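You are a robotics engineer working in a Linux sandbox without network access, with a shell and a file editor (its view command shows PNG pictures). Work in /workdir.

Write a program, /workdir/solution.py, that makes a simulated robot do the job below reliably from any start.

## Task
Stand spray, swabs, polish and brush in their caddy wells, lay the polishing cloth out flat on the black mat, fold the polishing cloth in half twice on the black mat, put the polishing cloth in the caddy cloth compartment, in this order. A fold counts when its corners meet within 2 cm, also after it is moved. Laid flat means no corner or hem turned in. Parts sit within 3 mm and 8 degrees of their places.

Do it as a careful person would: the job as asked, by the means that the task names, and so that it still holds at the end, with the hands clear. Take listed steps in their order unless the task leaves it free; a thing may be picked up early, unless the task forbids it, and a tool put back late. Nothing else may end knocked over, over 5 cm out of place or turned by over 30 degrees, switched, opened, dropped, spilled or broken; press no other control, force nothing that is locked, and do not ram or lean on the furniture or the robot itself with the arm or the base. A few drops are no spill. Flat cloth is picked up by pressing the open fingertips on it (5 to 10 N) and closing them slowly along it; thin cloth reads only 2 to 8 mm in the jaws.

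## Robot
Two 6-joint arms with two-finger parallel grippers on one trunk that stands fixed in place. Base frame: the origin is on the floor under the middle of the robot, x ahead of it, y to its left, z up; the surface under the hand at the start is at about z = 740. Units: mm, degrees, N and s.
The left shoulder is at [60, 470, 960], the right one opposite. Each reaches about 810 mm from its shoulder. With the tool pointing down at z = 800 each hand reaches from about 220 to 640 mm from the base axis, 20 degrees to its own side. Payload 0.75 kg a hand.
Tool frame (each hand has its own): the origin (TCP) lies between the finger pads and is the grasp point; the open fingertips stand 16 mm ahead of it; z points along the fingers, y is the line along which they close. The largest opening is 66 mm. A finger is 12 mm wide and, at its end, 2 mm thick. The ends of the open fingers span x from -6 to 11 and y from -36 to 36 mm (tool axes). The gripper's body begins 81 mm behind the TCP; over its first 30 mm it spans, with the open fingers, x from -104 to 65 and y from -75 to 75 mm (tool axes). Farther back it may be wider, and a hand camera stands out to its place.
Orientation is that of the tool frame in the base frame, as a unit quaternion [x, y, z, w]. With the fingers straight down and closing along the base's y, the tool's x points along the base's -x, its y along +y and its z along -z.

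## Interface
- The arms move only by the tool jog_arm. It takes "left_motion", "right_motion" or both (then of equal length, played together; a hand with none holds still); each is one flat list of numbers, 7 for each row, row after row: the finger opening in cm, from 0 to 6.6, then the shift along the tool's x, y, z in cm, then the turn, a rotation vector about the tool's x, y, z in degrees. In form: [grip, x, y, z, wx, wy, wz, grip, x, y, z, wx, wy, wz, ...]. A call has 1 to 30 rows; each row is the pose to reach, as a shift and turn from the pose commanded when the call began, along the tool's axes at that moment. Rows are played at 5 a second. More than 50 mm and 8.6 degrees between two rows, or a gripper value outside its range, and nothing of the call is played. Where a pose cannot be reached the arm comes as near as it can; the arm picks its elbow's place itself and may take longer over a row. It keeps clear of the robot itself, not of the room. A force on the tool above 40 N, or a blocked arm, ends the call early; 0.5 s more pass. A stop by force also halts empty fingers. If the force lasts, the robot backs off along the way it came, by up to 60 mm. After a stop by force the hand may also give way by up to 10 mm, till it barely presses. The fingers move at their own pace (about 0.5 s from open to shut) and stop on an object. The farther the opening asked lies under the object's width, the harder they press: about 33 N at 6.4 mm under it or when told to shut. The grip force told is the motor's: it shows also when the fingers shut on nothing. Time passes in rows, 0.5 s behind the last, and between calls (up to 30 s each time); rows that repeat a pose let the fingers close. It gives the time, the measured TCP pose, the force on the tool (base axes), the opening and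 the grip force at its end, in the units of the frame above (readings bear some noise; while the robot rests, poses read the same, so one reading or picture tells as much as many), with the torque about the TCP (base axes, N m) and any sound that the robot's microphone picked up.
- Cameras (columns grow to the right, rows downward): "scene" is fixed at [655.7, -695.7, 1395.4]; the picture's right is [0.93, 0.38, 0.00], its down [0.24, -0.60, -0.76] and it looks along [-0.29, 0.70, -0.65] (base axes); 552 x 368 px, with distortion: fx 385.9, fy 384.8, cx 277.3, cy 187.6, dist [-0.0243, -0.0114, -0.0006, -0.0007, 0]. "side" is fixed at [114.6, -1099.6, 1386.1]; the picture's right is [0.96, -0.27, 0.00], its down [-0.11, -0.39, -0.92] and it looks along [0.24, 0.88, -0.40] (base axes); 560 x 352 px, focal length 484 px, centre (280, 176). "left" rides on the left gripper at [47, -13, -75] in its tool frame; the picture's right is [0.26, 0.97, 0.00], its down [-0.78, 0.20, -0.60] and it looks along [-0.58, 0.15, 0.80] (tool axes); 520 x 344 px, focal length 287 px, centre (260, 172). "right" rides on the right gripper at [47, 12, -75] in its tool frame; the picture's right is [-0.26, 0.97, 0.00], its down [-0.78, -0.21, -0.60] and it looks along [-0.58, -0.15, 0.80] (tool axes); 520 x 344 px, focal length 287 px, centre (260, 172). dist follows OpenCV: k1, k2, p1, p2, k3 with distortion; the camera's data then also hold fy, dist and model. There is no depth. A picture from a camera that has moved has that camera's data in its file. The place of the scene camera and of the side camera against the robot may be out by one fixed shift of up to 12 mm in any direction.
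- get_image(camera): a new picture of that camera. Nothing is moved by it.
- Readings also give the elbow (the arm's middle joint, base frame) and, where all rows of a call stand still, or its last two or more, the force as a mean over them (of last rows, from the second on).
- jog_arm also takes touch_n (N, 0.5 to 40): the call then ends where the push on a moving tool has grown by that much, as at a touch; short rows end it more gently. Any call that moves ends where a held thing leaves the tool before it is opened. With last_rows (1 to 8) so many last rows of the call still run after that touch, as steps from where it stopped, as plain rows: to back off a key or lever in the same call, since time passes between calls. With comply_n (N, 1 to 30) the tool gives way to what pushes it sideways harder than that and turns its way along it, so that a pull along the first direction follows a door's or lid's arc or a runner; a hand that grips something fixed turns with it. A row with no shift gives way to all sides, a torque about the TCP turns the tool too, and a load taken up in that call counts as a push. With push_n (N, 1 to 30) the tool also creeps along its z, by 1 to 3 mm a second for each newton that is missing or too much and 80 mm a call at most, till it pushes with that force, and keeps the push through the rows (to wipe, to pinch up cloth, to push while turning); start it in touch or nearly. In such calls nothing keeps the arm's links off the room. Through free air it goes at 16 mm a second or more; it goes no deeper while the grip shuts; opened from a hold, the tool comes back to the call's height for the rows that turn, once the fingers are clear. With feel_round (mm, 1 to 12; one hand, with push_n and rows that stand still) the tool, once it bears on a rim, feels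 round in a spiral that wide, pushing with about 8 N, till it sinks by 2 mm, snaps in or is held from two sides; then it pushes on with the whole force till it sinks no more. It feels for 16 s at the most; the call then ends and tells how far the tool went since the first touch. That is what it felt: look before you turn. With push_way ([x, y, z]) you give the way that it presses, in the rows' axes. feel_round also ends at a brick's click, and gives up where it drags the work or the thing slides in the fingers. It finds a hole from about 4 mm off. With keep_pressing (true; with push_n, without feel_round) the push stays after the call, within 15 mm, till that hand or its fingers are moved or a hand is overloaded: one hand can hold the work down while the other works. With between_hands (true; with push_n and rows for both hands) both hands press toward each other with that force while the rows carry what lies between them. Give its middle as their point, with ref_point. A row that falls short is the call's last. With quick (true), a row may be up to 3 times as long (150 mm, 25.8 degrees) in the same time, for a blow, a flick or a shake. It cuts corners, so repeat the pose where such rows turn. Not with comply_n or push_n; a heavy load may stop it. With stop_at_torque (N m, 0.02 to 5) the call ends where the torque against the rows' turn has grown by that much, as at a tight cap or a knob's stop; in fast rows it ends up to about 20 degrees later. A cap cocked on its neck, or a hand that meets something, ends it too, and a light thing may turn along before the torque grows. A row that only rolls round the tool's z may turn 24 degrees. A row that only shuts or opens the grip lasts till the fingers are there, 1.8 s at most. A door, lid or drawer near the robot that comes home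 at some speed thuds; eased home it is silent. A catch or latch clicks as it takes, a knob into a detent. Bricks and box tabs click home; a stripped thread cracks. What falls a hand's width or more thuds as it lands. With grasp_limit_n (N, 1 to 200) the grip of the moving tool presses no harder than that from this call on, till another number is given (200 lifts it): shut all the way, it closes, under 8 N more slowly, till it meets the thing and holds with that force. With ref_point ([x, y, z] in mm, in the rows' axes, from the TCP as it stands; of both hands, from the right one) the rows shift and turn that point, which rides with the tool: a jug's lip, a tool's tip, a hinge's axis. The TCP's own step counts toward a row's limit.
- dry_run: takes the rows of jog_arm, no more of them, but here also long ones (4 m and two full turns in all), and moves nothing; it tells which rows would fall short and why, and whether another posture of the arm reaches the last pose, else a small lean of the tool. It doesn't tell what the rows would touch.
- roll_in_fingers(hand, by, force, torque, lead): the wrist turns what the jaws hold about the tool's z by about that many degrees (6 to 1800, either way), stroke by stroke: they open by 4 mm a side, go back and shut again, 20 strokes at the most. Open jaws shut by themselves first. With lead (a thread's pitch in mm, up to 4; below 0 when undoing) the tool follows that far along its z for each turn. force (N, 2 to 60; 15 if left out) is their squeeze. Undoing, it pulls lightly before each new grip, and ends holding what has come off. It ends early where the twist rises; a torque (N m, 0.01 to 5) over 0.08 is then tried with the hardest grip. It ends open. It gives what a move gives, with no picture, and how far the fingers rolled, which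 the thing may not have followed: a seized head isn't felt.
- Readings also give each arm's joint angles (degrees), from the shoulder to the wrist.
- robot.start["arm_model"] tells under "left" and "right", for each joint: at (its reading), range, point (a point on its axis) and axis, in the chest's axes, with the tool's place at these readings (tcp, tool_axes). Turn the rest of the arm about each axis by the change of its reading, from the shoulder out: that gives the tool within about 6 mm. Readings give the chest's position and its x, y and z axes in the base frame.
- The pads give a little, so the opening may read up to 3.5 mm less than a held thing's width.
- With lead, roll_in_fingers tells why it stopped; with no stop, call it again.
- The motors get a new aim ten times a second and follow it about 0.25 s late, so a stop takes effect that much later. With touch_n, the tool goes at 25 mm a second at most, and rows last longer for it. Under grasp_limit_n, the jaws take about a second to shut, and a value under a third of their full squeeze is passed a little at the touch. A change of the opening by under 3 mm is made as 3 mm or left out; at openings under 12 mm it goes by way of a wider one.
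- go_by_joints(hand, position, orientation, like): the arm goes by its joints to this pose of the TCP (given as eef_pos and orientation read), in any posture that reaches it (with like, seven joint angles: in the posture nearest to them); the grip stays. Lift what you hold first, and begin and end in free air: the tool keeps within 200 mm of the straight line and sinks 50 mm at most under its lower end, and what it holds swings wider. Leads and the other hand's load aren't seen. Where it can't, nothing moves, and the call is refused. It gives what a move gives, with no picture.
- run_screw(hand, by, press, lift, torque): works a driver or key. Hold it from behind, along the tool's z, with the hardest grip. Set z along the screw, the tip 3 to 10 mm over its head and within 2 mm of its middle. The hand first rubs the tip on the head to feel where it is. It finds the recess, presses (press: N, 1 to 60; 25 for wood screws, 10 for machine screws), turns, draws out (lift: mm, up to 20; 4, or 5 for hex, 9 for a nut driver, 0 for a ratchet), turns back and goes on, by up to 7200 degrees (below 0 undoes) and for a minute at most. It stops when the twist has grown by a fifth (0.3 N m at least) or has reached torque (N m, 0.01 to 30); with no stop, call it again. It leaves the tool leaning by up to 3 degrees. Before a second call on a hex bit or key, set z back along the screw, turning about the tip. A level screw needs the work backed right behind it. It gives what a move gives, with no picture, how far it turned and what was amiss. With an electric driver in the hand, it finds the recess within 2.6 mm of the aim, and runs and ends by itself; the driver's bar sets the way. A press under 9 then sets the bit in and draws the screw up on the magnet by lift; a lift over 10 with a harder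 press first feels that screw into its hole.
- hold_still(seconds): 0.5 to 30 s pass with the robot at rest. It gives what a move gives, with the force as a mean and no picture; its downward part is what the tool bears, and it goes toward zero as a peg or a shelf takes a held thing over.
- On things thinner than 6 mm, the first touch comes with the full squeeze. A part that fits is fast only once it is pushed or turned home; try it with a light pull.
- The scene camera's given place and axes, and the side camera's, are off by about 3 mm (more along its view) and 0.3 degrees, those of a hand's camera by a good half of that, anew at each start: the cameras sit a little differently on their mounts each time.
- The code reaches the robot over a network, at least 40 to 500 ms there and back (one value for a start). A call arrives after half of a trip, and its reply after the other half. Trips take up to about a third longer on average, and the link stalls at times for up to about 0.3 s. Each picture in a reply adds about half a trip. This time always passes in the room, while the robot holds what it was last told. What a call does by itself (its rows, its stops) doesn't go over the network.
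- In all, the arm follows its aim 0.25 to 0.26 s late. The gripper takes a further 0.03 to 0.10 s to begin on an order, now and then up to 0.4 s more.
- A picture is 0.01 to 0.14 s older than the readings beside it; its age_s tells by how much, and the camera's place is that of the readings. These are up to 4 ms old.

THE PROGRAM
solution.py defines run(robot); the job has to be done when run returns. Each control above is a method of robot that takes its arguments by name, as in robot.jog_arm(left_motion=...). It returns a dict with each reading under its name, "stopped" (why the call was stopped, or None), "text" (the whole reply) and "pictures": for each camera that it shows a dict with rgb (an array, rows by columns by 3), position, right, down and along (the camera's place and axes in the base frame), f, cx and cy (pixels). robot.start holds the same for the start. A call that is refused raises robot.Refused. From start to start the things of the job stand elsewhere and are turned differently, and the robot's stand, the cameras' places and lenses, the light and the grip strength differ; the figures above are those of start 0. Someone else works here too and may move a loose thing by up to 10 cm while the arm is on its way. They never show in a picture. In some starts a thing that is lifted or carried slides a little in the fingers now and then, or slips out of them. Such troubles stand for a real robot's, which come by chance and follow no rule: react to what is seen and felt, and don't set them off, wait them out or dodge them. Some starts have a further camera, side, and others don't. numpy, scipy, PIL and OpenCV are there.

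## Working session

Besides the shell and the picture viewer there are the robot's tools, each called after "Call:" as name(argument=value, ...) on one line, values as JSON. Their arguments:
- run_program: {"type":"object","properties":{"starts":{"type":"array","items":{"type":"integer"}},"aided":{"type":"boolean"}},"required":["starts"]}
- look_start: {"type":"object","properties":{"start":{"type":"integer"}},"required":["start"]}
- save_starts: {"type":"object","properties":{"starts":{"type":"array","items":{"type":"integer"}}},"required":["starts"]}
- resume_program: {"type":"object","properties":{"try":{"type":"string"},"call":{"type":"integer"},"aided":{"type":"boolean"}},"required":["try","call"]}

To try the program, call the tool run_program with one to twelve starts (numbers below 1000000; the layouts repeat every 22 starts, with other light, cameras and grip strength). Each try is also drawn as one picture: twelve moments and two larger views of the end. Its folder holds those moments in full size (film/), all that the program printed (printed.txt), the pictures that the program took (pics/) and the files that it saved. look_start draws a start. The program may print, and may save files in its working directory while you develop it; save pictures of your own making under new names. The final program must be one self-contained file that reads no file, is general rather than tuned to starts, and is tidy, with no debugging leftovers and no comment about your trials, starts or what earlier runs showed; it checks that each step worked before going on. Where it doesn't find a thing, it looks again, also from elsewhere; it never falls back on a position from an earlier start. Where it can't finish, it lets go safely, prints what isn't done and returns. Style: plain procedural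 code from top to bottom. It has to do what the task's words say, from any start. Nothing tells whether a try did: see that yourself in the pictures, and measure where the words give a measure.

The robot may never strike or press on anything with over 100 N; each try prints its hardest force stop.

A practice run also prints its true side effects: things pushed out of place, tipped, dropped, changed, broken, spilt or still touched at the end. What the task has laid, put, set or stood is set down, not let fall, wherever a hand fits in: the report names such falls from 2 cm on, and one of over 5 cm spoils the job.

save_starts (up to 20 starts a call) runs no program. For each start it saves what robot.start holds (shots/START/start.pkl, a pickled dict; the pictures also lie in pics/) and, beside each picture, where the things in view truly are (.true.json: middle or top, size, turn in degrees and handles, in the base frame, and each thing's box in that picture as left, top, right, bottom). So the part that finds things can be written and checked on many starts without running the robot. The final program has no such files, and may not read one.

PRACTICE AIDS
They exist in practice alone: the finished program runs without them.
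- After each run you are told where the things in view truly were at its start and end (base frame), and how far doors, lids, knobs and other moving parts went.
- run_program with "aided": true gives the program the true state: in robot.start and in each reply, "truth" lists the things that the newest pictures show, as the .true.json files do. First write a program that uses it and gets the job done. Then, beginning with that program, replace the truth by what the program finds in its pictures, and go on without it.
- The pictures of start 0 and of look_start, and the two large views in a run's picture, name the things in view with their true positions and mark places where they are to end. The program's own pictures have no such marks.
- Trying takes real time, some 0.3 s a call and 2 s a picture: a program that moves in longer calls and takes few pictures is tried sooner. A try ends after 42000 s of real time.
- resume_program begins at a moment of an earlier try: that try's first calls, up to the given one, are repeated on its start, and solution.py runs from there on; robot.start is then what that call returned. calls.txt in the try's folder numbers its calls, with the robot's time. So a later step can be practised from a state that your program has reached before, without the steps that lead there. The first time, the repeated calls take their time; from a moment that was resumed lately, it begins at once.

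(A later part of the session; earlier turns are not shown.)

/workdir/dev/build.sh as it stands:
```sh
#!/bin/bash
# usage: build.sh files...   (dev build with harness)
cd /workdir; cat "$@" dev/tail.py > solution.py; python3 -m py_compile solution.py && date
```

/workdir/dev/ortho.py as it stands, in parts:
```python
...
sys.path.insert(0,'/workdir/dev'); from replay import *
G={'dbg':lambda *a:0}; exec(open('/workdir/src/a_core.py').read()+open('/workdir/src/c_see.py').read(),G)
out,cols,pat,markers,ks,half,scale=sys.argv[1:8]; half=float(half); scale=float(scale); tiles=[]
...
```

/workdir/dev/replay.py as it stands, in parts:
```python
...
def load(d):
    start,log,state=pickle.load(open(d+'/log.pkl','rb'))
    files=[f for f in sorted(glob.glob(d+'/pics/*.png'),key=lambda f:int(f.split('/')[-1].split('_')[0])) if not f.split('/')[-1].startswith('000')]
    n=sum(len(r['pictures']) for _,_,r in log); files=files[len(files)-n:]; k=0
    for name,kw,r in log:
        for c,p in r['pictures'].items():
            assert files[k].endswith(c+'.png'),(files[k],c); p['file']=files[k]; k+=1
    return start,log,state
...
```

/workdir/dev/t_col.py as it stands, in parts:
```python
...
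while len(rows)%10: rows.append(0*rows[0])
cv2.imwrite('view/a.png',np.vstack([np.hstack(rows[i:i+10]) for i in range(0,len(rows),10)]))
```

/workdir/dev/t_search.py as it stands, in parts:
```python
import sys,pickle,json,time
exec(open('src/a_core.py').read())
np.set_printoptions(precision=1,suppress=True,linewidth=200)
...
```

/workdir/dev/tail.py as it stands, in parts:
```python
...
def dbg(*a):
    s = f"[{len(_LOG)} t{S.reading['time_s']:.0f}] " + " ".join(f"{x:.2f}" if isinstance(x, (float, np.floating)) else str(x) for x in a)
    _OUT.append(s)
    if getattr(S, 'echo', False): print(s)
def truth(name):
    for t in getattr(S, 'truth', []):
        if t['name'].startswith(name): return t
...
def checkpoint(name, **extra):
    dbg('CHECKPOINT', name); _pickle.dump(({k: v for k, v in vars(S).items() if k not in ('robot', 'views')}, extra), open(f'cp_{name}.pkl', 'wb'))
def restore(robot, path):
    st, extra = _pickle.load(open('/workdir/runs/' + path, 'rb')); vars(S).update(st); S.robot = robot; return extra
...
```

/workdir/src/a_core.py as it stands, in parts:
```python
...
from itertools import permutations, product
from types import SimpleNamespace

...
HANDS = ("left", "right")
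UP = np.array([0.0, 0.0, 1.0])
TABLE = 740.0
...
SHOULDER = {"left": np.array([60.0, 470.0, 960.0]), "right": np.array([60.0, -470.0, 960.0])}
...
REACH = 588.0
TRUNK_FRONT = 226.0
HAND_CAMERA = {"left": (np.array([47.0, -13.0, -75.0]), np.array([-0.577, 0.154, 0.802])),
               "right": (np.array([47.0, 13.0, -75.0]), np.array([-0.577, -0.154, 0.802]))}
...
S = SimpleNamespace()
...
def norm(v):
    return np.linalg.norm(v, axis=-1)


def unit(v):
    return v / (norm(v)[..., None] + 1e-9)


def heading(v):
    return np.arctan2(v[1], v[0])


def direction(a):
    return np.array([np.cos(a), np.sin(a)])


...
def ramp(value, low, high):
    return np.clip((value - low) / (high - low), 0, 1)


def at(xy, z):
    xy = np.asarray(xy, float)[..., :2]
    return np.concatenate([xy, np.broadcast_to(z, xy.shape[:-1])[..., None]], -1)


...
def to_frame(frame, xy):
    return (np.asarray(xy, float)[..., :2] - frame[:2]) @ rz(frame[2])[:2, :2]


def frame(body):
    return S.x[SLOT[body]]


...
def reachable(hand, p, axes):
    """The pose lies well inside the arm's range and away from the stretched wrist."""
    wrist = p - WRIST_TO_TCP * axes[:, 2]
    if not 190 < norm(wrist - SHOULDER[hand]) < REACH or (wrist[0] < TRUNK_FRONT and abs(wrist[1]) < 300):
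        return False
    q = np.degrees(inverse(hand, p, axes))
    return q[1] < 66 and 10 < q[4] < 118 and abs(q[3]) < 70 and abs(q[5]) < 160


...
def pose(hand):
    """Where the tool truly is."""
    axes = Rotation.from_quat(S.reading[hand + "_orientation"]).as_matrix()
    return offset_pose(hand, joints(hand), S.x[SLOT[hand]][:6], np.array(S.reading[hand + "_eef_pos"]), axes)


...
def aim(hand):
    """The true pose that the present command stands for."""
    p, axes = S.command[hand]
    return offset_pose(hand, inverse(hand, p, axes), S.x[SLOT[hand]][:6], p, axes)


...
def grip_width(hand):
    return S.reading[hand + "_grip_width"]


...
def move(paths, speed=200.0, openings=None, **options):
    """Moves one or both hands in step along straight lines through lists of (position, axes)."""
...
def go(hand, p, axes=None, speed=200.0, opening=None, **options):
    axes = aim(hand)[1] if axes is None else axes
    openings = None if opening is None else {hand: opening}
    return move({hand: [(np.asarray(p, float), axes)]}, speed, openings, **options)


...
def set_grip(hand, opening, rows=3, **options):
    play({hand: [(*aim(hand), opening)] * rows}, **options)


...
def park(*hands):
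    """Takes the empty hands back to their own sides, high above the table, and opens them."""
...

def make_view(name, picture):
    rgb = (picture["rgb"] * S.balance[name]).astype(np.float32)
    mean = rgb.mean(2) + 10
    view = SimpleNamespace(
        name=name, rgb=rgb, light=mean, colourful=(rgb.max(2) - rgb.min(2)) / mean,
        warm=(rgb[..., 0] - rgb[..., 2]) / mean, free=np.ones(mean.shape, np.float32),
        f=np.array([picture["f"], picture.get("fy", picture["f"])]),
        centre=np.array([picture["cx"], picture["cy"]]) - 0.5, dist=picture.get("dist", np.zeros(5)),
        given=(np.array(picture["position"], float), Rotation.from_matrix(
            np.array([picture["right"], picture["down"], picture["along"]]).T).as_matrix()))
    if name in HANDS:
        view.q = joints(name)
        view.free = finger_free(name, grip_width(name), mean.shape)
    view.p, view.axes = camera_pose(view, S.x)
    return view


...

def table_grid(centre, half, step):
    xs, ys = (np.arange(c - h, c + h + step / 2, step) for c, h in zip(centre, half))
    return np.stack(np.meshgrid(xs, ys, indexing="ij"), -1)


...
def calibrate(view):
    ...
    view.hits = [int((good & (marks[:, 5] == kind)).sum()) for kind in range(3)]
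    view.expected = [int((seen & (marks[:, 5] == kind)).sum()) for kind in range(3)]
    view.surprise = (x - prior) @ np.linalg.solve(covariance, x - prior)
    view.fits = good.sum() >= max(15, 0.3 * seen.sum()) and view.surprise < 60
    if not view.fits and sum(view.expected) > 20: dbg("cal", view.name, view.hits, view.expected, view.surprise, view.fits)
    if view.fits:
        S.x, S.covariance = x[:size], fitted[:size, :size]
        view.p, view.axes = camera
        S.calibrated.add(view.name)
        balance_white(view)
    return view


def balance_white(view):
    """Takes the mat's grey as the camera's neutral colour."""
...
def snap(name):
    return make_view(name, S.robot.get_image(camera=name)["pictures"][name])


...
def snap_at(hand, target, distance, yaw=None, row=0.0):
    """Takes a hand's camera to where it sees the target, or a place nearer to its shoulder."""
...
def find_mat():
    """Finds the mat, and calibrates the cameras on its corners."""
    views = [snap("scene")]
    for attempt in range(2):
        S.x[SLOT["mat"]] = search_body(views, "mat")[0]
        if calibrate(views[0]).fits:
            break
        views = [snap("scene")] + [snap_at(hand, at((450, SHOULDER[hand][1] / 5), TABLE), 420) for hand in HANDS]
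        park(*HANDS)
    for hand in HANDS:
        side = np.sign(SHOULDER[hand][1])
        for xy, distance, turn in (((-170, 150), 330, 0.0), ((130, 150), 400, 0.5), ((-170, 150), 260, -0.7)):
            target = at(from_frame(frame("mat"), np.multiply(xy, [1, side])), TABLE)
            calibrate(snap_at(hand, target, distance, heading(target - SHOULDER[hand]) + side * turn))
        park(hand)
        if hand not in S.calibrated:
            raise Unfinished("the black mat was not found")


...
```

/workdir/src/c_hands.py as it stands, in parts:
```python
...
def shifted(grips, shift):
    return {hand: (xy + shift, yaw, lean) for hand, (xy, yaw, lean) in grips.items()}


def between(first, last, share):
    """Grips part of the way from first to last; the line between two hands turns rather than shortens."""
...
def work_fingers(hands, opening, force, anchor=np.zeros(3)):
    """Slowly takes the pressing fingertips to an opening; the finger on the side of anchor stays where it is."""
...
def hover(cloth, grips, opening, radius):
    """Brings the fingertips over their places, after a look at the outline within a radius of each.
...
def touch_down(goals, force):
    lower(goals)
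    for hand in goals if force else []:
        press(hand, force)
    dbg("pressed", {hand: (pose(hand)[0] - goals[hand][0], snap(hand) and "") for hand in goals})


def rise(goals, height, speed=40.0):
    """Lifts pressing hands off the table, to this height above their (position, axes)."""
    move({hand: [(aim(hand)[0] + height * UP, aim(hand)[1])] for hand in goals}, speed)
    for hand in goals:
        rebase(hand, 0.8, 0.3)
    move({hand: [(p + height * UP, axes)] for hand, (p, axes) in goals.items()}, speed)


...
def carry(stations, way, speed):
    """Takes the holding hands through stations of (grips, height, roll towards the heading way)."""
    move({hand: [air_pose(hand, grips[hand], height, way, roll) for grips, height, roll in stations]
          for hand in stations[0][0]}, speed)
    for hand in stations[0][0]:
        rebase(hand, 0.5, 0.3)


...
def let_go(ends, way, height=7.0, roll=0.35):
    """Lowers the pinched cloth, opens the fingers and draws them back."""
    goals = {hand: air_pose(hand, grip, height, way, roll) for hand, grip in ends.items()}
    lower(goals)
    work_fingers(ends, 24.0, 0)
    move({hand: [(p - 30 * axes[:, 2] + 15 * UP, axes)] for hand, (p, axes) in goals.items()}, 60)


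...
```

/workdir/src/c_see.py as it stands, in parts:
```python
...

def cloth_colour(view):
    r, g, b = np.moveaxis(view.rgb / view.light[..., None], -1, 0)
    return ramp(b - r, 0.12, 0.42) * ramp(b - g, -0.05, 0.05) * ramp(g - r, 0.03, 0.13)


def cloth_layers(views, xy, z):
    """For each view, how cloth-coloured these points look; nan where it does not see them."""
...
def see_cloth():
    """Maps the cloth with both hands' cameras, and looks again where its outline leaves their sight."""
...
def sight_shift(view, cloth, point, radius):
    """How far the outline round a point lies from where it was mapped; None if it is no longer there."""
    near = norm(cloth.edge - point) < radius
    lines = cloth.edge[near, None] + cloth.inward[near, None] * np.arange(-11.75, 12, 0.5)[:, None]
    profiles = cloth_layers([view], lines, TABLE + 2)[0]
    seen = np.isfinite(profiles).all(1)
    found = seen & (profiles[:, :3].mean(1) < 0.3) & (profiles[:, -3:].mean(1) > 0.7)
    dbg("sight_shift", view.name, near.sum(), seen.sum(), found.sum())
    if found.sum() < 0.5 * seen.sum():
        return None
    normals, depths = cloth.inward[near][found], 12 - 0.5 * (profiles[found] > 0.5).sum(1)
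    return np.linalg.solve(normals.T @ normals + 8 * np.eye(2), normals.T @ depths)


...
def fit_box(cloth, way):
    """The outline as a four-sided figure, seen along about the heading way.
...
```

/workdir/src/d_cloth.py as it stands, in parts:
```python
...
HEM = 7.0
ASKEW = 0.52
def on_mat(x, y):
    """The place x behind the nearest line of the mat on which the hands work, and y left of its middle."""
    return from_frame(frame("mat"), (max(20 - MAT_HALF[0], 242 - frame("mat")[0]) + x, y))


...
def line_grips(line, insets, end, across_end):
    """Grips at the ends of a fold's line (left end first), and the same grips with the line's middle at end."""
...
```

```bash
cd /workdir && python3 - <<'E'
import json
for t in json.load(open('shots/0/pics/000_scene.true.json')) if isinstance(json.load(open('shots/0/pics/000_scene.true.json')),list) else json.load(open('shots/0/pics/000_scene.true.json')).values():
    if isinstance(t,dict) and t.get('name','').startswith('polishing'): print(t)
    elif isinstance(t,list):
        for u in t:
            if isinstance(u,dict) and u.get('name','').startswith('polishing'): print(u)
E
python3 dev/sum.py runs/020_start17 runs/020_start1 runs/020_start12 | cut -c1-220 | head -90
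```

```text
{'name': 'polishing cloth', 'centre': [544.0, -66.0, 756.0], 'corners': [[427.0, -58.0, 741.0], [523.0, -189.0, 763.0], [621.0, -171.0, 745.0], [584.0, 60.0, 755.0]], 'top_z': 789.0, 'own_corners': [[564.0, 45.0, 741.0], [556.0, -48.0, 741.0], [621.0, -171.0, 745.0], [433.0, -35.0, 741.0]], 'lies_open': 0.31, 'box': [286, 192, 376, 269]}
== 020_start17 {iron=8,iron_by=25,two=(50,3,48,12),stow=(drag,25,0,38)} real 1770
 215        s0.37 204x283 d22 top44 D166,171,98,258,269,147 | shut [2.6]; pinched [2.5];
 252 pull   s0.60 259x296 d20 top37 D207,200,97,295,268,261 | shut [2.3,1.8]; pinched [2.2,1.8];
 304 spread s0.94 292x301 d15 top8 D296,284,290,295,420,403 |
 344 draw   s0.99 302x303 d4 top7 D294,288,288,295,419,405 |
 387 iron   s0.95 293x314 d4 top6 D289,285,294,291,398,421 | shut [2.0,1.8]; pinched [2.0,1.8];
 431 fold1  s0.47 151x303 d6 top13 D6,5,296,297,295,298 | ridge 3.20 D6,6,272,274,272,275; thick 6.90; TRY 0 1.80 [3.2,6.9] D13,5,229,237,229,238; TRY 1 1.80 [3.2,2.9] D18,6,242,253,242,253; pinched [3.2,2.9];
 504 fold2  s0.26 161x158 d15 top34 D32,4,18,22,17,25 | shut [0.0]; pinched [38.5];
 531 stow   s0.26 160x160 d15 top34 D32,4,18,22,17,25 |
== 020_start1 {iron=8,iron_by=25,two=(None,5,38,12),stow=(drag,38,4,45)} real 2428
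 206        s0.34 194x285 d79 top40 D176,159,99,218,257,133 | shut [2.4]; pinched [2.4];
 243 pull   s0.72 297x296 d49 top48 D288,217,142,295,315,330 | shut [1.4,1.4]; pinched [1.2,1.2];
 305 spread s0.84 300x300 d38 top8 D297,288,289,291,420,404 | shut [1.6]; pinched [1.6];
 341 pull   s0.66 292x297 d21 top28 D295,163,291,296,361,372 | shut [2.2]; pinched [2.2];
 377 pull   s0.71 254x304 d65 top27 D235,186,294,225,366,295 | shut [2.2,2.4]; pinched [2.2,2.2];
 428 spread s0.98 304x298 d7 top14 D280,291,289,292,419,395 |
 471 iron   s0.96 300x299 d4 top7 D295,292,297,294,411,421 | shut [2.4,2.2]; pinched [2.2,2.2];
 515 fold1  s0.49 153x305 d16 top21 D8,21,297,298,306,290 | TRY 0 2.20 [2.8,2.0] D7,27,267,274,281,260; TRY 1 2.20 [2.8,2.8] D9,30,255,271,271,255; TRY 2 2.20 [2.8,2.2] D10,28,231,243,246,229; TRY 3 2.20 [2.8,2.4] D19,25
 600 fold2  s0.25 154x164 d6 top30 D20,27,45,32,39,50 | shut [3.4]; pinched [3.4];
 645 stow   s0.27 155x162 d14 top30 D26,28,3,5,30,24 |
== 020_start12 {iron=0,iron_by=0,two=(None,10,42,12),stow=(drag,25,4,38)} real 2371
 218        s0.32 218x238 d214 top43 D179,150,91,231,236,139 | shut [2.6]; pinched [2.6];
 255 pull   s0.47 213x283 d29 top42 D141,185,81,287,248,198 | shut [1.3,0.0]; pinched [34.1,34.6];
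 287 spread s0.49 217x288 d25 top42 D146,192,82,291,254,203 | shut [1.6,1.3]; pinched [1.4,0.8];
 348 spread s0.87 296x298 d7 top10 D296,283,289,291,421,399 |
 388 draw   s0.97 298x304 d8 top10 D294,283,292,291,420,401 | shut [2.4,2.2]; pinched [2.4,2.2];
 433 fold1  s0.50 153x311 d14 top14 D25,15,292,294,303,283 | LOSTl; thick 8.50; TRY 0 2.20 [1.9,8.5] D25,16,256,259,267,247; thick 7.70; TRY 1 2.20 [1.9,7.7] D25,18,252,260,266,245; TRY 2 2.20 [1.9,3.8] D18,22,229,261,24
 511 fold2  s0.26 172x150 d17 top30 D30,32,18,10,39,23 | shut [2.2]; pinched [2.2];
 554 stow   s0.27 174x158 d20 top32 D32,32,17,8,40,25 |
```

```bash
cd /workdir; cat > dev/t_init.py <<'E'
import pickle,json,cv2,numpy as np
G={'dbg':lambda *a:0}; exec(open('src/a_core.py').read()+open('src/c_see.py').read(),G)
tiles=[]
for st in list(range(22))+[22,23]:
    start=pickle.load(open(f'shots/{st}/start.pkl','rb')); G['begin'](G['SimpleNamespace'](start=start)); T={}
    for c in ('scene','left','right'):
        t=json.load(open(f'shots/{st}/pics/000_{c}.true.json'))
        for a in (t if isinstance(t,list) else t['things']): T[a['name']]=a
    v=G['make_view']('scene',start['pictures']['scene']); c=np.array(T['black mat']['top'][:2]); half=260; s=0.5
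    grid=G['table_grid'](c,(half,half),1/s)[::-1,::-1]; px=G['project'](v,G['at'](grid,748))
    im=np.ascontiguousarray(np.stack([G['sample'](v.rgb[...,k],px) for k in (2,1,0)],-1).astype(np.uint8))
    t=T.get('polishing cloth')
    if t:
        for i,p in enumerate(t['own_corners']):
            q=(int((c[1]+half-p[1])*s),int((c[0]+half-p[0])*s)); cv2.circle(im,q,2,(0,0,255),-1); cv2.putText(im,f"{i}"+(f"+{p[2]-740:.0f}" if p[2]>744 else ''),q,0,0.4,(0,0,255),1)
    cv2.putText(im,f"{st} {c.astype(int)}",(4,14),0,0.45,(0,255,255),1); tiles.append(im)
cv2.imwrite('view/a.png',np.vstack([np.hstack(tiles[i:i+6]) for i in range(0,24,6)]))
E
python3 dev/t_init.py
```

```text
(no output)
```

View /workdir/view/a.png

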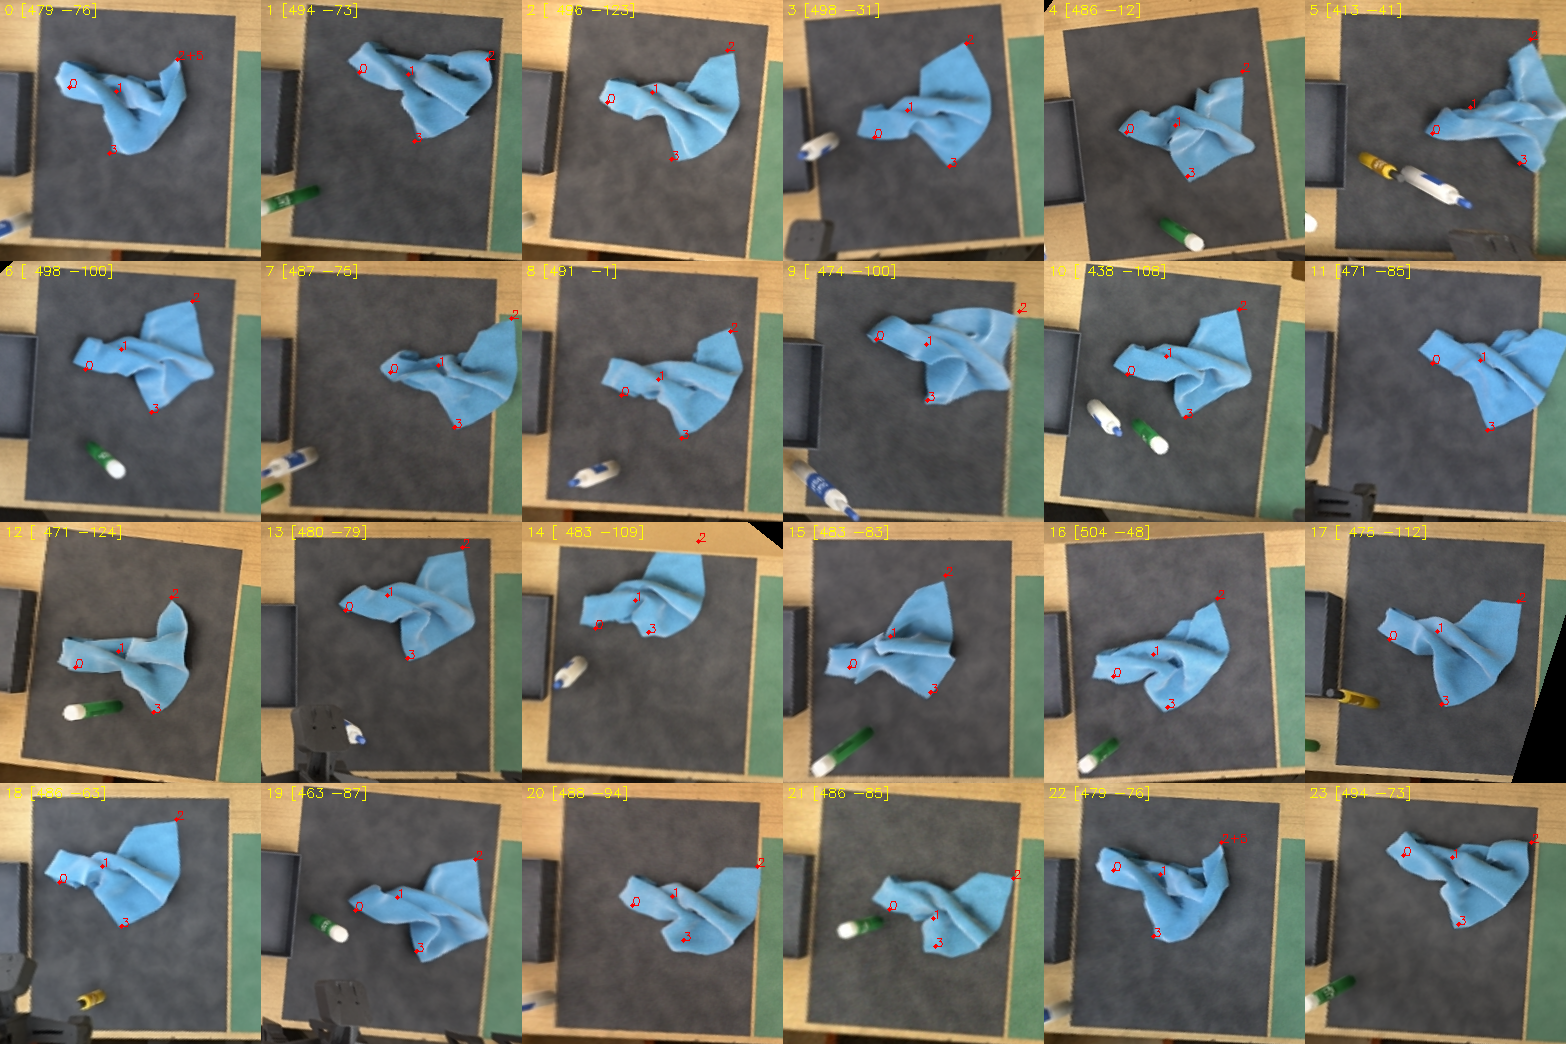

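```bash
cd /workdir && cp src/c_hands.py dev/bak_c_hands_020.py && cp src/d_cloth.py dev/bak_d_cloth_020.py && python3 - <<'E'
import re
p='src/a_core.py'; s=open(p).read()
s=s.replace("TRUNK_FRONT = 226.0\n","TRUNK_FRONT, TRUNK_SIDE, TRUNK_TOP = 226.0, 300.0, 1045.0\n")
s=s.replace("""    if not 190 < norm(wrist - SHOULDER[hand]) < REACH or (wrist[0] < TRUNK_FRONT and abs(wrist[1]) < 300):
        return False
""","""    at_trunk = wrist[0] < TRUNK_FRONT and abs(wrist[1]) < TRUNK_SIDE and wrist[2] < TRUNK_TOP
    if at_trunk or not 190 < norm(wrist - SHOULDER[hand]) < REACH:
        return False
""")
s=s.replace("""        S.calibrated.add(view.name)
        balance_white(view)
""","""        S.calibrated.add(view.name)
        if not S.caddy_known:
            balance_white(view)
""")
s=s.replace("name=name, rgb=rgb, light=mean,","name=name, raw=picture[\"rgb\"], rgb=rgb, light=mean,")
open(p,'w').write(s)
p='src/c_see.py'; s=open(p).read()
s=s.replace('''def cloth_colour(view):
    r, g, b = np.moveaxis(view.rgb / view.light[..., None], -1, 0)
    return ramp(b - r, 0.12, 0.42) * ramp(b - g, -0.05, 0.05) * ramp(g - r, 0.03, 0.13)
''','''def cloth_colour(view):
    """How much each pixel looks like the light blue cloth, also where the blue is overexposed."""
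    r, g, b = np.moveaxis(view.rgb / view.light[..., None], -1, 0)
    glare = ramp(view.raw[..., 2] * 1.0, 235, 250) * ramp(view.raw[..., 1] * 1.0 - view.raw[..., 0], 10, 25)
    return np.maximum(ramp(b - r, 0.12, 0.42) * ramp(b - g, -0.05, 0.05) * ramp(g - r, 0.03, 0.13), glare)
''')
s=s.replace("found.sum() < 0.5 * seen.sum()","found.sum() < 0.3 * seen.sum()")
open(p,'w').write(s)
E
cat > dev/e13.py <<'E'


V={}
def mism(way=None):
    snap('scene'); t=truth('polishing')
    if not t: return ''
    c=np.array(t['own_corners']); d=lambda i,j:int(norm(c[i]-c[j]))
    out='D%d,%d,%d,%d,%d,%d top%d'%(d(0,3),d(1,2),d(0,1),d(3,2),d(0,2),d(1,3),t['top_z']-740)
    if way is not None:
        l=np.c_[to_frame(np.r_[c[:,:2].mean(0),way],c),c[:,2]-740]; out+=' '+' '.join('(%d,%d,%d)'%tuple(np.round(p)) for p in l)
    return out
def say(*a):
    dbg(*a); print(_OUT[-1][:170])
def fold2x(cloth,box):
    near_right, far_right, far_left, near_left = box.corners
    way = frame("mat")[2] + np.pi + ASKEW
    end = on_mat(185, np.clip(-15 - frame("mat")[1], -60, 100))
    line=[(near_left + near_right) / 2, (far_left + far_right) / 2]; out=unit(line[1]-line[0]); w0=heading(out)
    grips, ends = line_grips(line, (HEM, V['inset']), end, way - np.pi / 2)
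    if 'lean' in V:
        xy,yaw,_=grips['right']; lean=-np.radians(V['lean'])*np.sign(np.cos(yaw-w0)); grips['right']=(xy,yaw,lean); ends['right']=(*ends['right'][:2],lean)
    say('grips',{h:np.degrees(g[1:]).round() for h,g in grips.items()},np.degrees(w0),mism(w0))
    goals=hover(cloth, grips, 34.0, 170)
    left, right = ({hand: goals[hand]} for hand in HANDS)
    W=lambda:[grip_width(h) for h in HANDS]
    pic=lambda:snap('right') and ''
    if V.get('expose'):
        set_grip('right',V['open'],2); pic()
        p,axes=goals['right']; p=p-at(out,0)*(12-V['inset'])
        move({'right':[(p+12*UP,axes)]}); touch_down({'right':(p,axes)},3.0); p0=pose('right')[0]
        for _ in range(6):
            done=(p0-pose('right')[0])[:2]@out
            if done>V['expose']-1: break
            go('right',aim('right')[0]-at(out,0)*(V['expose']-done),speed=20)
        say('exposed',done,mism(w0)); rise({'right':(p-at(out,0)*done,axes)},20,20)
        move({'right':[(goals['right'][0]+20*UP,axes)]}); say('free',pic(),mism(w0))
    if V.get('lift') is not None:
        touch_down(left, 6.0); work_fingers(left, 0.0, 6.0)
        if V['lift']: rise(left, V['lift'])
        say("ridge", W(), pic(), mism(w0))
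    set_grip('right',V['open'],2)
    hands=right if V.get('lift') is not None else goals
    if not V['force']: hands={'right':(goals['right'][0]+(V['h']-6)*UP,goals['right'][1])}
    touch_down(hands, V['force']); work_fingers(hands, 0.0, V['force'])
    say('shut',W(),pic(),mism(w0))
    rise(goals, max(28,V.get('lift') or 0)); say('up',W(),pic(),mism(w0))
    path=V['path']; reach, top = path[0]; above = shifted(ends, min(reach, 210) * direction(way))
    carry([(grips, top / 2, 0), (grips, top, 0)], way, 90); say('lifted',W(),pic(),mism(w0-np.pi/2))
    carry([(between(grips, above, share), top, 0) for share in (0.25, 0.5, 0.75, 1)], way, 90)
    checkpoint('hang',ends=ends,way=way); say('cp'); lay2(ends,way)
def lay2(ends,way):
    path=V['path']
    for index, (distance, height) in enumerate(path):
        carry([(shifted(ends, distance * direction(way)), height, V['roll'] * index / (len(path) - 1))], way, 80)
        say('lay',mism(way))
    let_go(ends, way, roll=V['roll']); say('end',mism(way))
    park(*HANDS); c=np.array(truth('polishing')['own_corners']).mean(0)
    for h in HANDS: snap_at(h,at(c,TABLE),250); park(h)
def run(robot):
    restore(robot,'020_start17/cp_5.pkl'); S.reading=robot.start
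    V.update(VARIANT)
    cloth=see_cloth(); box=fit_box(cloth,frame('mat')[2]-ASKEW); checkpoint('seen',cloth=cloth,box=box); say('seen',box.depth,box.width)
    fold2x(cloth,box)
E
cat > dev/v.py <<'E'
VARIANT=dict(path=((205,160),(140,125),(30,25),(0,18)),roll=0.3,inset=2,lean=20,expose=10,open=32,force=6)
E
grep CHECKPOINT runs/020_start17/dbg.txt; dev/build.sh src/a_core.py src/b_bottles.py src/c_see.py src/c_hands.py src/d_cloth.py dev/e13.py dev/v.py
```

```text
[215 t217] CHECKPOINT 0
[252 t280] CHECKPOINT 1
[304 t354] CHECKPOINT 2
[344 t406] CHECKPOINT 3
[387 t459] CHECKPOINT 4
[431 t516] CHECKPOINT 5
[504 t626] CHECKPOINT 6
[531 t658] CHECKPOINT 7
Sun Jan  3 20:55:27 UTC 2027
```

Call:
resume_program(try="020_start17", call=431, aided=true)

```text
start 17: the program ran to its end; ended at 610 s after 75 calls; force stops 0; side effects: none; picture: runs/021_start17/film.png
truly, at the start (base frame, mm): spray bottle middle [335.0, 394.0, 791.0], turned -92.0 degrees; swab tube middle [291.0, 144.0, 781.0], turned 20.0 degrees; polish bottle middle [377.0, 21.0, 777.0], turned -98.0 degrees; lens brush middle [301.0, 232.0, 780.0], turned -96.0 degrees; polishing cloth middle [498.0, -131.0, 754.0], its own corners [[500.0, -20.0, 741.0], [517.0, -117.0, 741.0], [577.0, -278.0, 741.0], [370.0, -124.0, 741.0]], 38% lying open; black mat top [475.0, -112.0, 740.0], turned -93.0 degrees; caddy cloth compartment top [493.0, 193.0, 744.0], turned -93.0 degrees; disc care caddy middle [496.0, 232.0, 753.0], turned -93.0 degrees
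truly, at the end (base frame, mm): spray bottle middle [576.0, 327.0, 795.0], turned -80.0 degrees; swab tube middle [526.0, 330.0, 785.0], turned 71.0 degrees; polish bottle middle [478.0, 333.0, 781.0], turned -47.0 degrees; lens brush middle [434.0, 336.0, 784.0], turned -55.0 degrees; polishing cloth middle [381.0, -22.0, 746.0], its own corners [[372.0, -118.0, 741.0], [364.0, -125.0, 741.0], [290.0, -81.0, 748.0], [336.0, -42.0, 741.0]], 30% lying open; black mat top [475.0, -112.0, 740.0], turned -93.0 degrees; caddy cloth compartment top [494.0, 193.0, 744.0], turned -93.0 degrees; disc care caddy middle [496.0, 232.0, 753.0], turned -93.0 degrees
[11 t528] seen 152.25 304.36
[12 t528] grips {'left': array([-33.,  20.]), 'right': array([-33., -20.])} -32.95 D6,5,296,297,295,298 top13 (3,147,3) (2,-149,4) (-2,-148,1) (-2,150,1)
[28 t544] exposed 9.35 D5,5,289,290,287,292 top14 (2,143,3) (2,-146,3) (-2,-144,1) (-2,147,1)
[33 t548] free  D5,5,289,292,288,292 top13 (3,144,3) (2,-146,4) (-3,-145,1) (-1,147,1)
[47 t569] shut [3.2, 2.1]  D13,21,269,292,282,279 top19 (1,135,3) (11,-133,4) (-5,-147,1) (-7,145,1)
[51 t572] up [3.1, 2.1]  D21,20,259,287,272,275 top43 (15,129,2) (0,-131,4) (-16,-143,1) (1,145,2)
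[54 t575] lifted [3.1, 2.1]  D51,57,51,78,80,86 top164 (-21,26,19) (30,21,26) (34,-31,1) (-43,-16,1)
[55 t578] cp
[57 t579] lay D72,69,38,44,75,88 top179 (-11,33,34) (27,26,39) (14,-30,1) (-31,-29,1)
[59 t581] lay D82,66,36,70,95,82 top153 (-31,36,1) (5,32,6) (46,-21,1) (-20,-46,1)
[61 t584] lay D84,83,23,69,97,88 top42 (-23,38,1) (0,40,2) (46,-31,1) (-22,-47,1)
[63 t585] lay D82,85,11,62,90,86 top34 (-17,37,1) (-6,40,1) (42,-31,7) (-19,-45,1)
[68 t596] end D84,86,10,60,90,87 top25 (-17,38,1) (-6,40,1) (41,-32,8) (-18,-46,1)
```

```bash
cd /workdir; ls runs/021_start17/pics | tr '\n' ' '; cat dev/enh.py dev/near.py; grep -v SEE runs/021_start17/dbg.txt | grep -E 'shift|pressed|REPLY|real' | cut -c1-200
```

```text
479_scene.json 479_scene.png 480_scene.json 480_scene.png 482_left.json 482_left.png 484_left.json 484_left.png 487_right.json 487_right.png 489_right.json 489_right.png 491_scene.json 491_scene.png 493_left.json 493_left.png 494_right.json 494_right.png 497_right.json 497_right.png 503_right.json 503_right.png 507_scene.json 507_scene.png 511_right.json 511_right.png 512_scene.json 512_scene.png 522_left.json 522_left.png 523_right.json 523_right.png 525_right.json 525_right.png 526_scene.json 526_scene.png 529_right.json 529_right.png 530_scene.json 530_scene.png 532_right.json 532_right.png 533_scene.json 533_scene.png 536_scene.json 536_scene.png 538_scene.json 538_scene.png 540_scene.json 540_scene.png 542_scene.json 542_scene.png 547_scene.json 547_scene.png 550_left.json 550_left.png 553_right.json 553_right.png """enh.py out cols crop(x0,y0,x1,y1) scale files: contrast-enhanced cloth crops"""
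import sys,cv2,numpy as np
out,cols,crop,scale=sys.argv[1:5]; x0,y0,x1,y1=map(int,crop.split(',')); tiles=[]
for f in sys.argv[5:]:
    im=cv2.imread(f).astype(np.float32)[y0:y1,x0:x1]; b,g,r=np.moveaxis(im,-1,0); m=(b-r)>30
    L=cv2.GaussianBlur(im.mean(2),(0,0),0.8)
    if m.sum()>100:
        med=np.median(L[m]); e=np.clip(150+(L-med)*4,0,255); im=np.where(m[...,None],np.stack([e,e*0.9,e*0.7],-1),im)
    im=cv2.resize(im.astype(np.uint8),None,fx=float(scale),fy=float(scale),interpolation=cv2.INTER_CUBIC)
    cv2.putText(im,f.split('/')[-3][:3]+' '+f.split('/')[-1][:-4],(4,14),0,0.5,(0,0,255),1); tiles.append(im)
cols=int(cols); tiles+=[tiles[0]*0]*(-len(tiles)%cols)
cv2.imwrite(out,np.vstack([np.hstack(tiles[i:i+cols]) for i in range(0,len(tiles),cols)]))
"""near.py out cols crop scale cam rundir:marker ... : picture of that camera taken last before each marker line"""
import sys,re,cv2,numpy as np
sys.path.insert(0,'/workdir/dev'); from replay import *
out,cols,crop,scale,cam=sys.argv[1:6]; x0,y0,x1,y1=map(int,crop.split(',')); tiles=[]
for a in sys.argv[6:]:
    d,marker=a.split(':'); _,log,_=load(d)
    for m in re.finditer(r'\[(\d+) t\d+\] (%s)(.*)'%marker,open(d+'/dbg.txt').read()):
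        f=[r['pictures'][cam]['file'] for _,_,r in log[:int(m[1])] if cam in r['pictures']][-1]
        im=cv2.imread(f).astype(np.float32)[y0:y1,x0:x1]; b,g,r=np.moveaxis(im,-1,0); k=((b-r)>25)&(b>90); L=cv2.GaussianBlur(im.mean(2),(0,0),0.8)
        if k.sum()>100: e=np.clip(175+(L-np.median(L[k]))*2.5,30,255); im=np.where(k[...,None],np.stack([e,e*0.9,e*0.7],-1),im)
        im=cv2.resize(im.astype(np.uint8),None,fx=float(scale),fy=float(scale),interpolation=cv2.INTER_CUBIC if float(scale)>1 else cv2.INTER_AREA)
        cv2.putText(im,d.split('start')[-1]+' '+(m[2]+m[3])[:24],(4,14),0,0.45,(0,255,255),1); tiles.append(im)
cols=int(cols); tiles+=[tiles[0]*0]*(-len(tiles)%cols)
cv2.imwrite(out,np.vstack([np.hstack(tiles[i:i+cols]) for i in range(0,len(tiles),cols)]))
[14 t532] sight_shift left 671 152 152
[15 t532] sight_shift right 628 212 212
[15 t532] shifts {'left': array([ 0.5, -0.1]), 'right': array([-3.7,  0.5])}
[24 t540] pressed {'right': (array([-0. ,  0.7, -6.4]), '')}
[44 t561] pressed {'left': (array([ 1.6, -4.2, -4.4]), ''), 'right': (array([-0.2, -0.7, -8.2]), '')}
real 490
```

```bash
cd /workdir && cd runs/021_start17/pics && python3 /workdir/dev/enh.py /workdir/view/a.png 3 130,20,390,220 2 $PWD/497_right.png $PWD/503_right.png $PWD/511_right.png $PWD/523_right.png $PWD/525_right.png $PWD/529_right.png
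```

```text
(no output)
```

View /workdir/view/a.png

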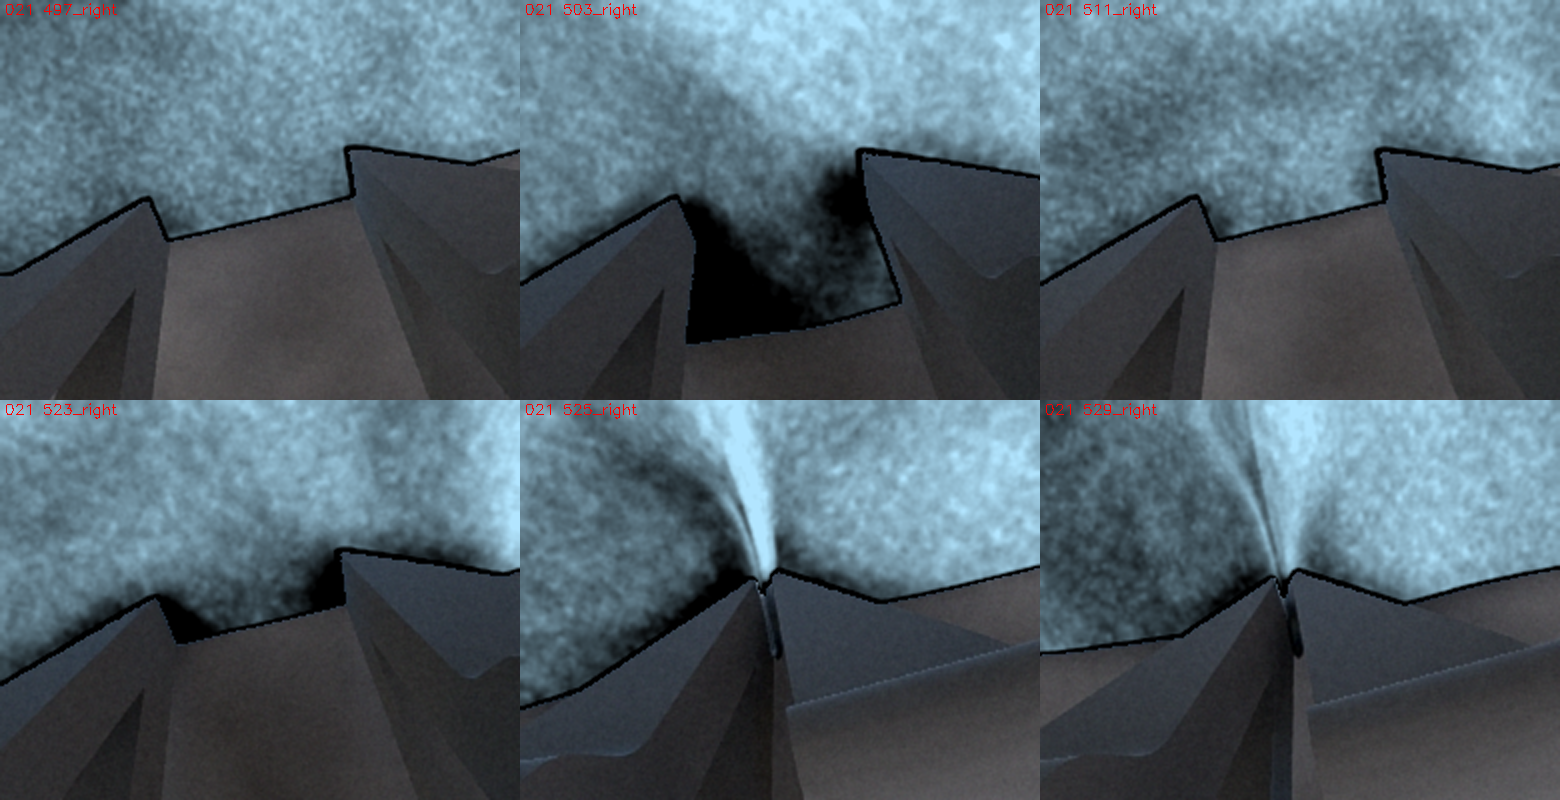

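```bash
cd /workdir && python3 - <<'E'
p='dev/e13.py'; s=open(p).read()
s=s.replace("""    cloth=see_cloth(); box=fit_box(cloth,frame('mat')[2]-ASKEW); checkpoint('seen',cloth=cloth,box=box); say('seen',box.depth,box.width)
""","""    e=_pickle.load(open('/workdir/runs/021_start17/cp_seen.pkl','rb')); cloth,box=e[1]['cloth'],e[1]['box']; S.x,S.covariance=e[0]['x'],e[0]['covariance']
""")
s=s.replace("""    rise(goals, max(28,V.get('lift') or 0)); say('up',W(),pic(),mism(w0))
""","""    if W()[1]<2.6: return
    rise(goals, max(28,V.get('lift') or 0))
""")
s=s.replace("say('grips',{h:np.degrees(g[1:]).round() for h,g in grips.items()},np.degrees(w0),mism(w0))","say('grips',{h:np.degrees(g[1:]).round() for h,g in grips.items()})")
s=s.replace("    for h in HANDS: snap_at(h,at(c,TABLE),250); park(h)\n","    snap_at('right',at(c,TABLE)+[40,40,0],300)\n")
open(p,'w').write(s)
E
cat > dev/v.py <<'E'
VARIANT=dict(path=((205,160),(140,125),(30,25),(0,18)),roll=0.3,inset=12,lift=50,open=44,force=0,h=3)
E
cat > dev/b13.sh <<'E'
cd /workdir; echo "VARIANT=dict($1)" > dev/v.py; dev/build.sh src/a_core.py src/b_bottles.py src/c_see.py src/c_hands.py src/d_cloth.py dev/e13.py dev/v.py
E
chmod +x dev/b13.sh; dev/b13.sh "path=((205,160),(140,125),(30,25),(0,18)),roll=0.3,inset=12,lift=50,open=44,force=0,h=3"
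```

```text
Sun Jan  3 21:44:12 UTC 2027
```

Call:
resume_program(try="020_start17", call=431, aided=true)

```text
start 17: the program ran to its end; ended at 574 s after 51 calls; force stops 0; side effects: none; picture: runs/022_start17/film.png
truly, at the start (base frame, mm): spray bottle middle [335.0, 394.0, 791.0], turned -92.0 degrees; swab tube middle [291.0, 144.0, 781.0], turned 20.0 degrees; polish bottle middle [377.0, 21.0, 777.0], turned -98.0 degrees; lens brush middle [301.0, 232.0, 780.0], turned -96.0 degrees; polishing cloth middle [498.0, -131.0, 754.0], its own corners [[500.0, -20.0, 741.0], [517.0, -117.0, 741.0], [577.0, -278.0, 741.0], [370.0, -124.0, 741.0]], 38% lying open; black mat top [475.0, -112.0, 740.0], turned -93.0 degrees; caddy cloth compartment top [493.0, 193.0, 744.0], turned -93.0 degrees; disc care caddy middle [496.0, 232.0, 753.0], turned -93.0 degrees
truly, at the end (base frame, mm): spray bottle middle [576.0, 327.0, 795.0], turned -80.0 degrees; swab tube middle [526.0, 330.0, 785.0], turned 71.0 degrees; polish bottle middle [478.0, 333.0, 781.0], turned -47.0 degrees; lens brush middle [434.0, 336.0, 784.0], turned -55.0 degrees; polishing cloth middle [382.0, -32.0, 749.0], its own corners [[358.0, -122.0, 741.0], [372.0, -131.0, 742.0], [313.0, -106.0, 742.0], [314.0, -83.0, 741.0]], 28% lying open; black mat top [475.0, -112.0, 740.0], turned -93.0 degrees; caddy cloth compartment top [494.0, 193.0, 744.0], turned -93.0 degrees; disc care caddy middle [496.0, 232.0, 753.0], turned -93.0 degrees
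[0 t516] grips {'left': array([-33.,  20.]), 'right': array([-33.,  -4.])}
[18 t536] ridge [2.9, 33.7]  D5,5,280,283,279,284 top59 (3,139,4) (1,-141,4) (-4,-141,1) (0,143,1)
[29 t546] shut [2.9, 9.0]  D9,6,254,262,255,261 top59 (3,126,4) (2,-129,5) (-3,-130,1) (-2,133,1)
[34 t552] lifted [2.9, 8.8]  D56,57,38,76,54,93 top170 (-8,15,17) (24,28,34) (30,-19,1) (-46,-24,1)
[35 t556] cp
[37 t557] lay D64,69,36,29,43,93 top178 (-2,20,26) (28,31,43) (-2,-16,1) (-24,-35,1)
[39 t558] lay D57,47,37,29,57,63 top154 (-26,19,1) (6,28,19) (21,-13,1) (0,-33,1)
[41 t561] lay D63,66,15,37,54,78 top46 (-16,20,1) (-17,35,2) (29,-13,1) (4,-41,1)
[43 t563] lay D58,65,16,23,48,75 top37 (-12,19,1) (-21,33,1) (22,-16,2) (10,-36,1)
[48 t568] end D58,64,16,23,47,75 top30 (-12,19,1) (-20,33,2) (22,-16,2) (11,-36,1)
```

```bash
cd /workdir; cd runs/022_start17/pics && ls *.png | tr '\n' ' '; python3 - <<'E'
import cv2,glob,numpy as np
f=sorted(glob.glob('*_right.png'))[1:7]
t=[cv2.imread(x) for x in f]
t=[np.clip((x/255.)**0.7*255,0,255).astype(np.uint8) for x in t]
for x,n in zip(t,f): cv2.putText(x,n,(4,14),0,0.5,(0,0,255),1)
t+=[t[0]*0]*(-len(t)%3)
cv2.imwrite('/workdir/view/a.png',np.vstack([np.hstack(t[i:i+3]) for i in range(0,len(t),3)]))
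E
```

```text
480_scene.png 482_left.png 483_right.png 493_left.png 497_right.png 498_scene.png 506_right.png 508_right.png 509_scene.png 513_right.png 514_scene.png 517_scene.png 519_scene.png 521_scene.png 523_scene.png 528_scene.png 531_right.png 
```

View /workdir/view/a.png

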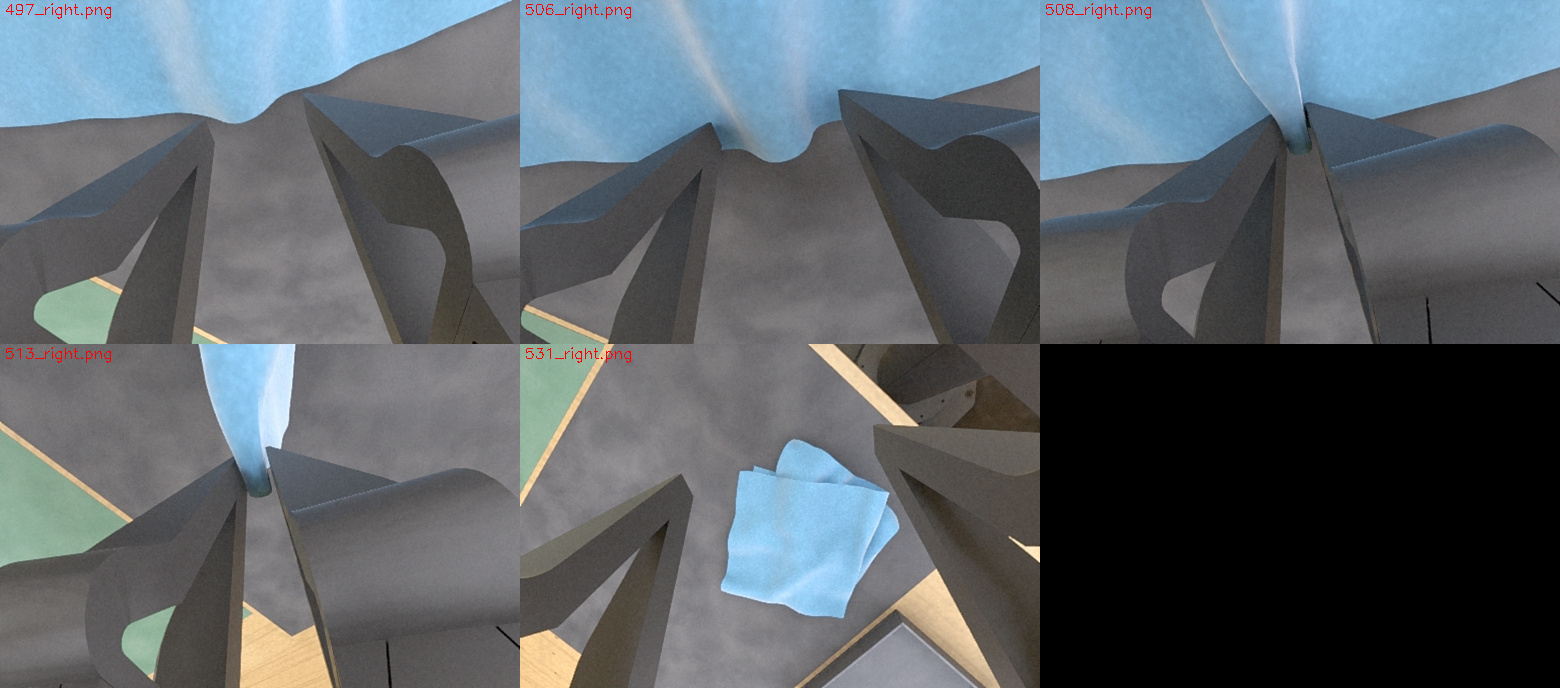

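```bash
cd /workdir && grep pressed runs/022_start17/dbg.txt; sed -i 's/    if W()\[1\]<2.6: return/    if not 2.6<W()[1]<6: return/' dev/e13.py; dev/b13.sh "path=((205,160),(140,125),(30,25),(0,18)),roll=0.3,inset=12,lift=60,open=32,force=0,h=8"
```

```text
[13 t529] pressed {'left': (array([ 0.6,  0.3, -4.5]), '')}
[26 t542] pressed {'right': (array([-1.9, -0.9, -0.8]), '')}
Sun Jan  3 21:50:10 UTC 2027
```

Call:
resume_program(try="020_start17", call=431, aided=true)

```text
start 17: the program ran to its end; ended at 550 s after 29 calls; force stops 0; side effects: care cloth is still touched; picture: runs/023_start17/film.png
truly, at the start (base frame, mm): spray bottle middle [335.0, 394.0, 791.0], turned -92.0 degrees; swab tube middle [291.0, 144.0, 781.0], turned 20.0 degrees; polish bottle middle [377.0, 21.0, 777.0], turned -98.0 degrees; lens brush middle [301.0, 232.0, 780.0], turned -96.0 degrees; polishing cloth middle [498.0, -131.0, 754.0], its own corners [[500.0, -20.0, 741.0], [517.0, -117.0, 741.0], [577.0, -278.0, 741.0], [370.0, -124.0, 741.0]], 38% lying open; black mat top [475.0, -112.0, 740.0], turned -93.0 degrees; caddy cloth compartment top [493.0, 193.0, 744.0], turned -93.0 degrees; disc care caddy middle [496.0, 232.0, 753.0], turned -93.0 degrees
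truly, at the end (base frame, mm): spray bottle middle [576.0, 327.0, 795.0], turned -80.0 degrees; swab tube middle [526.0, 330.0, 785.0], turned 71.0 degrees; polish bottle middle [478.0, 333.0, 781.0], turned -47.0 degrees; lens brush middle [434.0, 336.0, 784.0], turned -55.0 degrees; polishing cloth middle [390.0, -73.0, 756.0], its own corners [[517.0, -2.0, 743.0], [372.0, -216.0, 745.0], [367.0, -213.0, 741.0], [515.0, 2.0, 741.0]], 41% lying open; black mat top [475.0, -112.0, 740.0], turned -93.0 degrees; caddy cloth compartment top [494.0, 193.0, 744.0], turned -93.0 degrees; disc care caddy middle [496.0, 232.0, 753.0], turned -93.0 degrees
[0 t516] grips {'left': array([-33.,  20.]), 'right': array([-33.,  -4.])}
[18 t541] ridge [3.2, 33.7]  D4,5,266,266,264,268 top67 (6,132,3) (-2,-134,3) (-6,-132,1) (2,134,1)
[29 t550] shut [3.2, 1.0]  D4,7,258,261,258,260 top67 (5,129,3) (0,-130,5) (-6,-130,1) (1,131,1)
```

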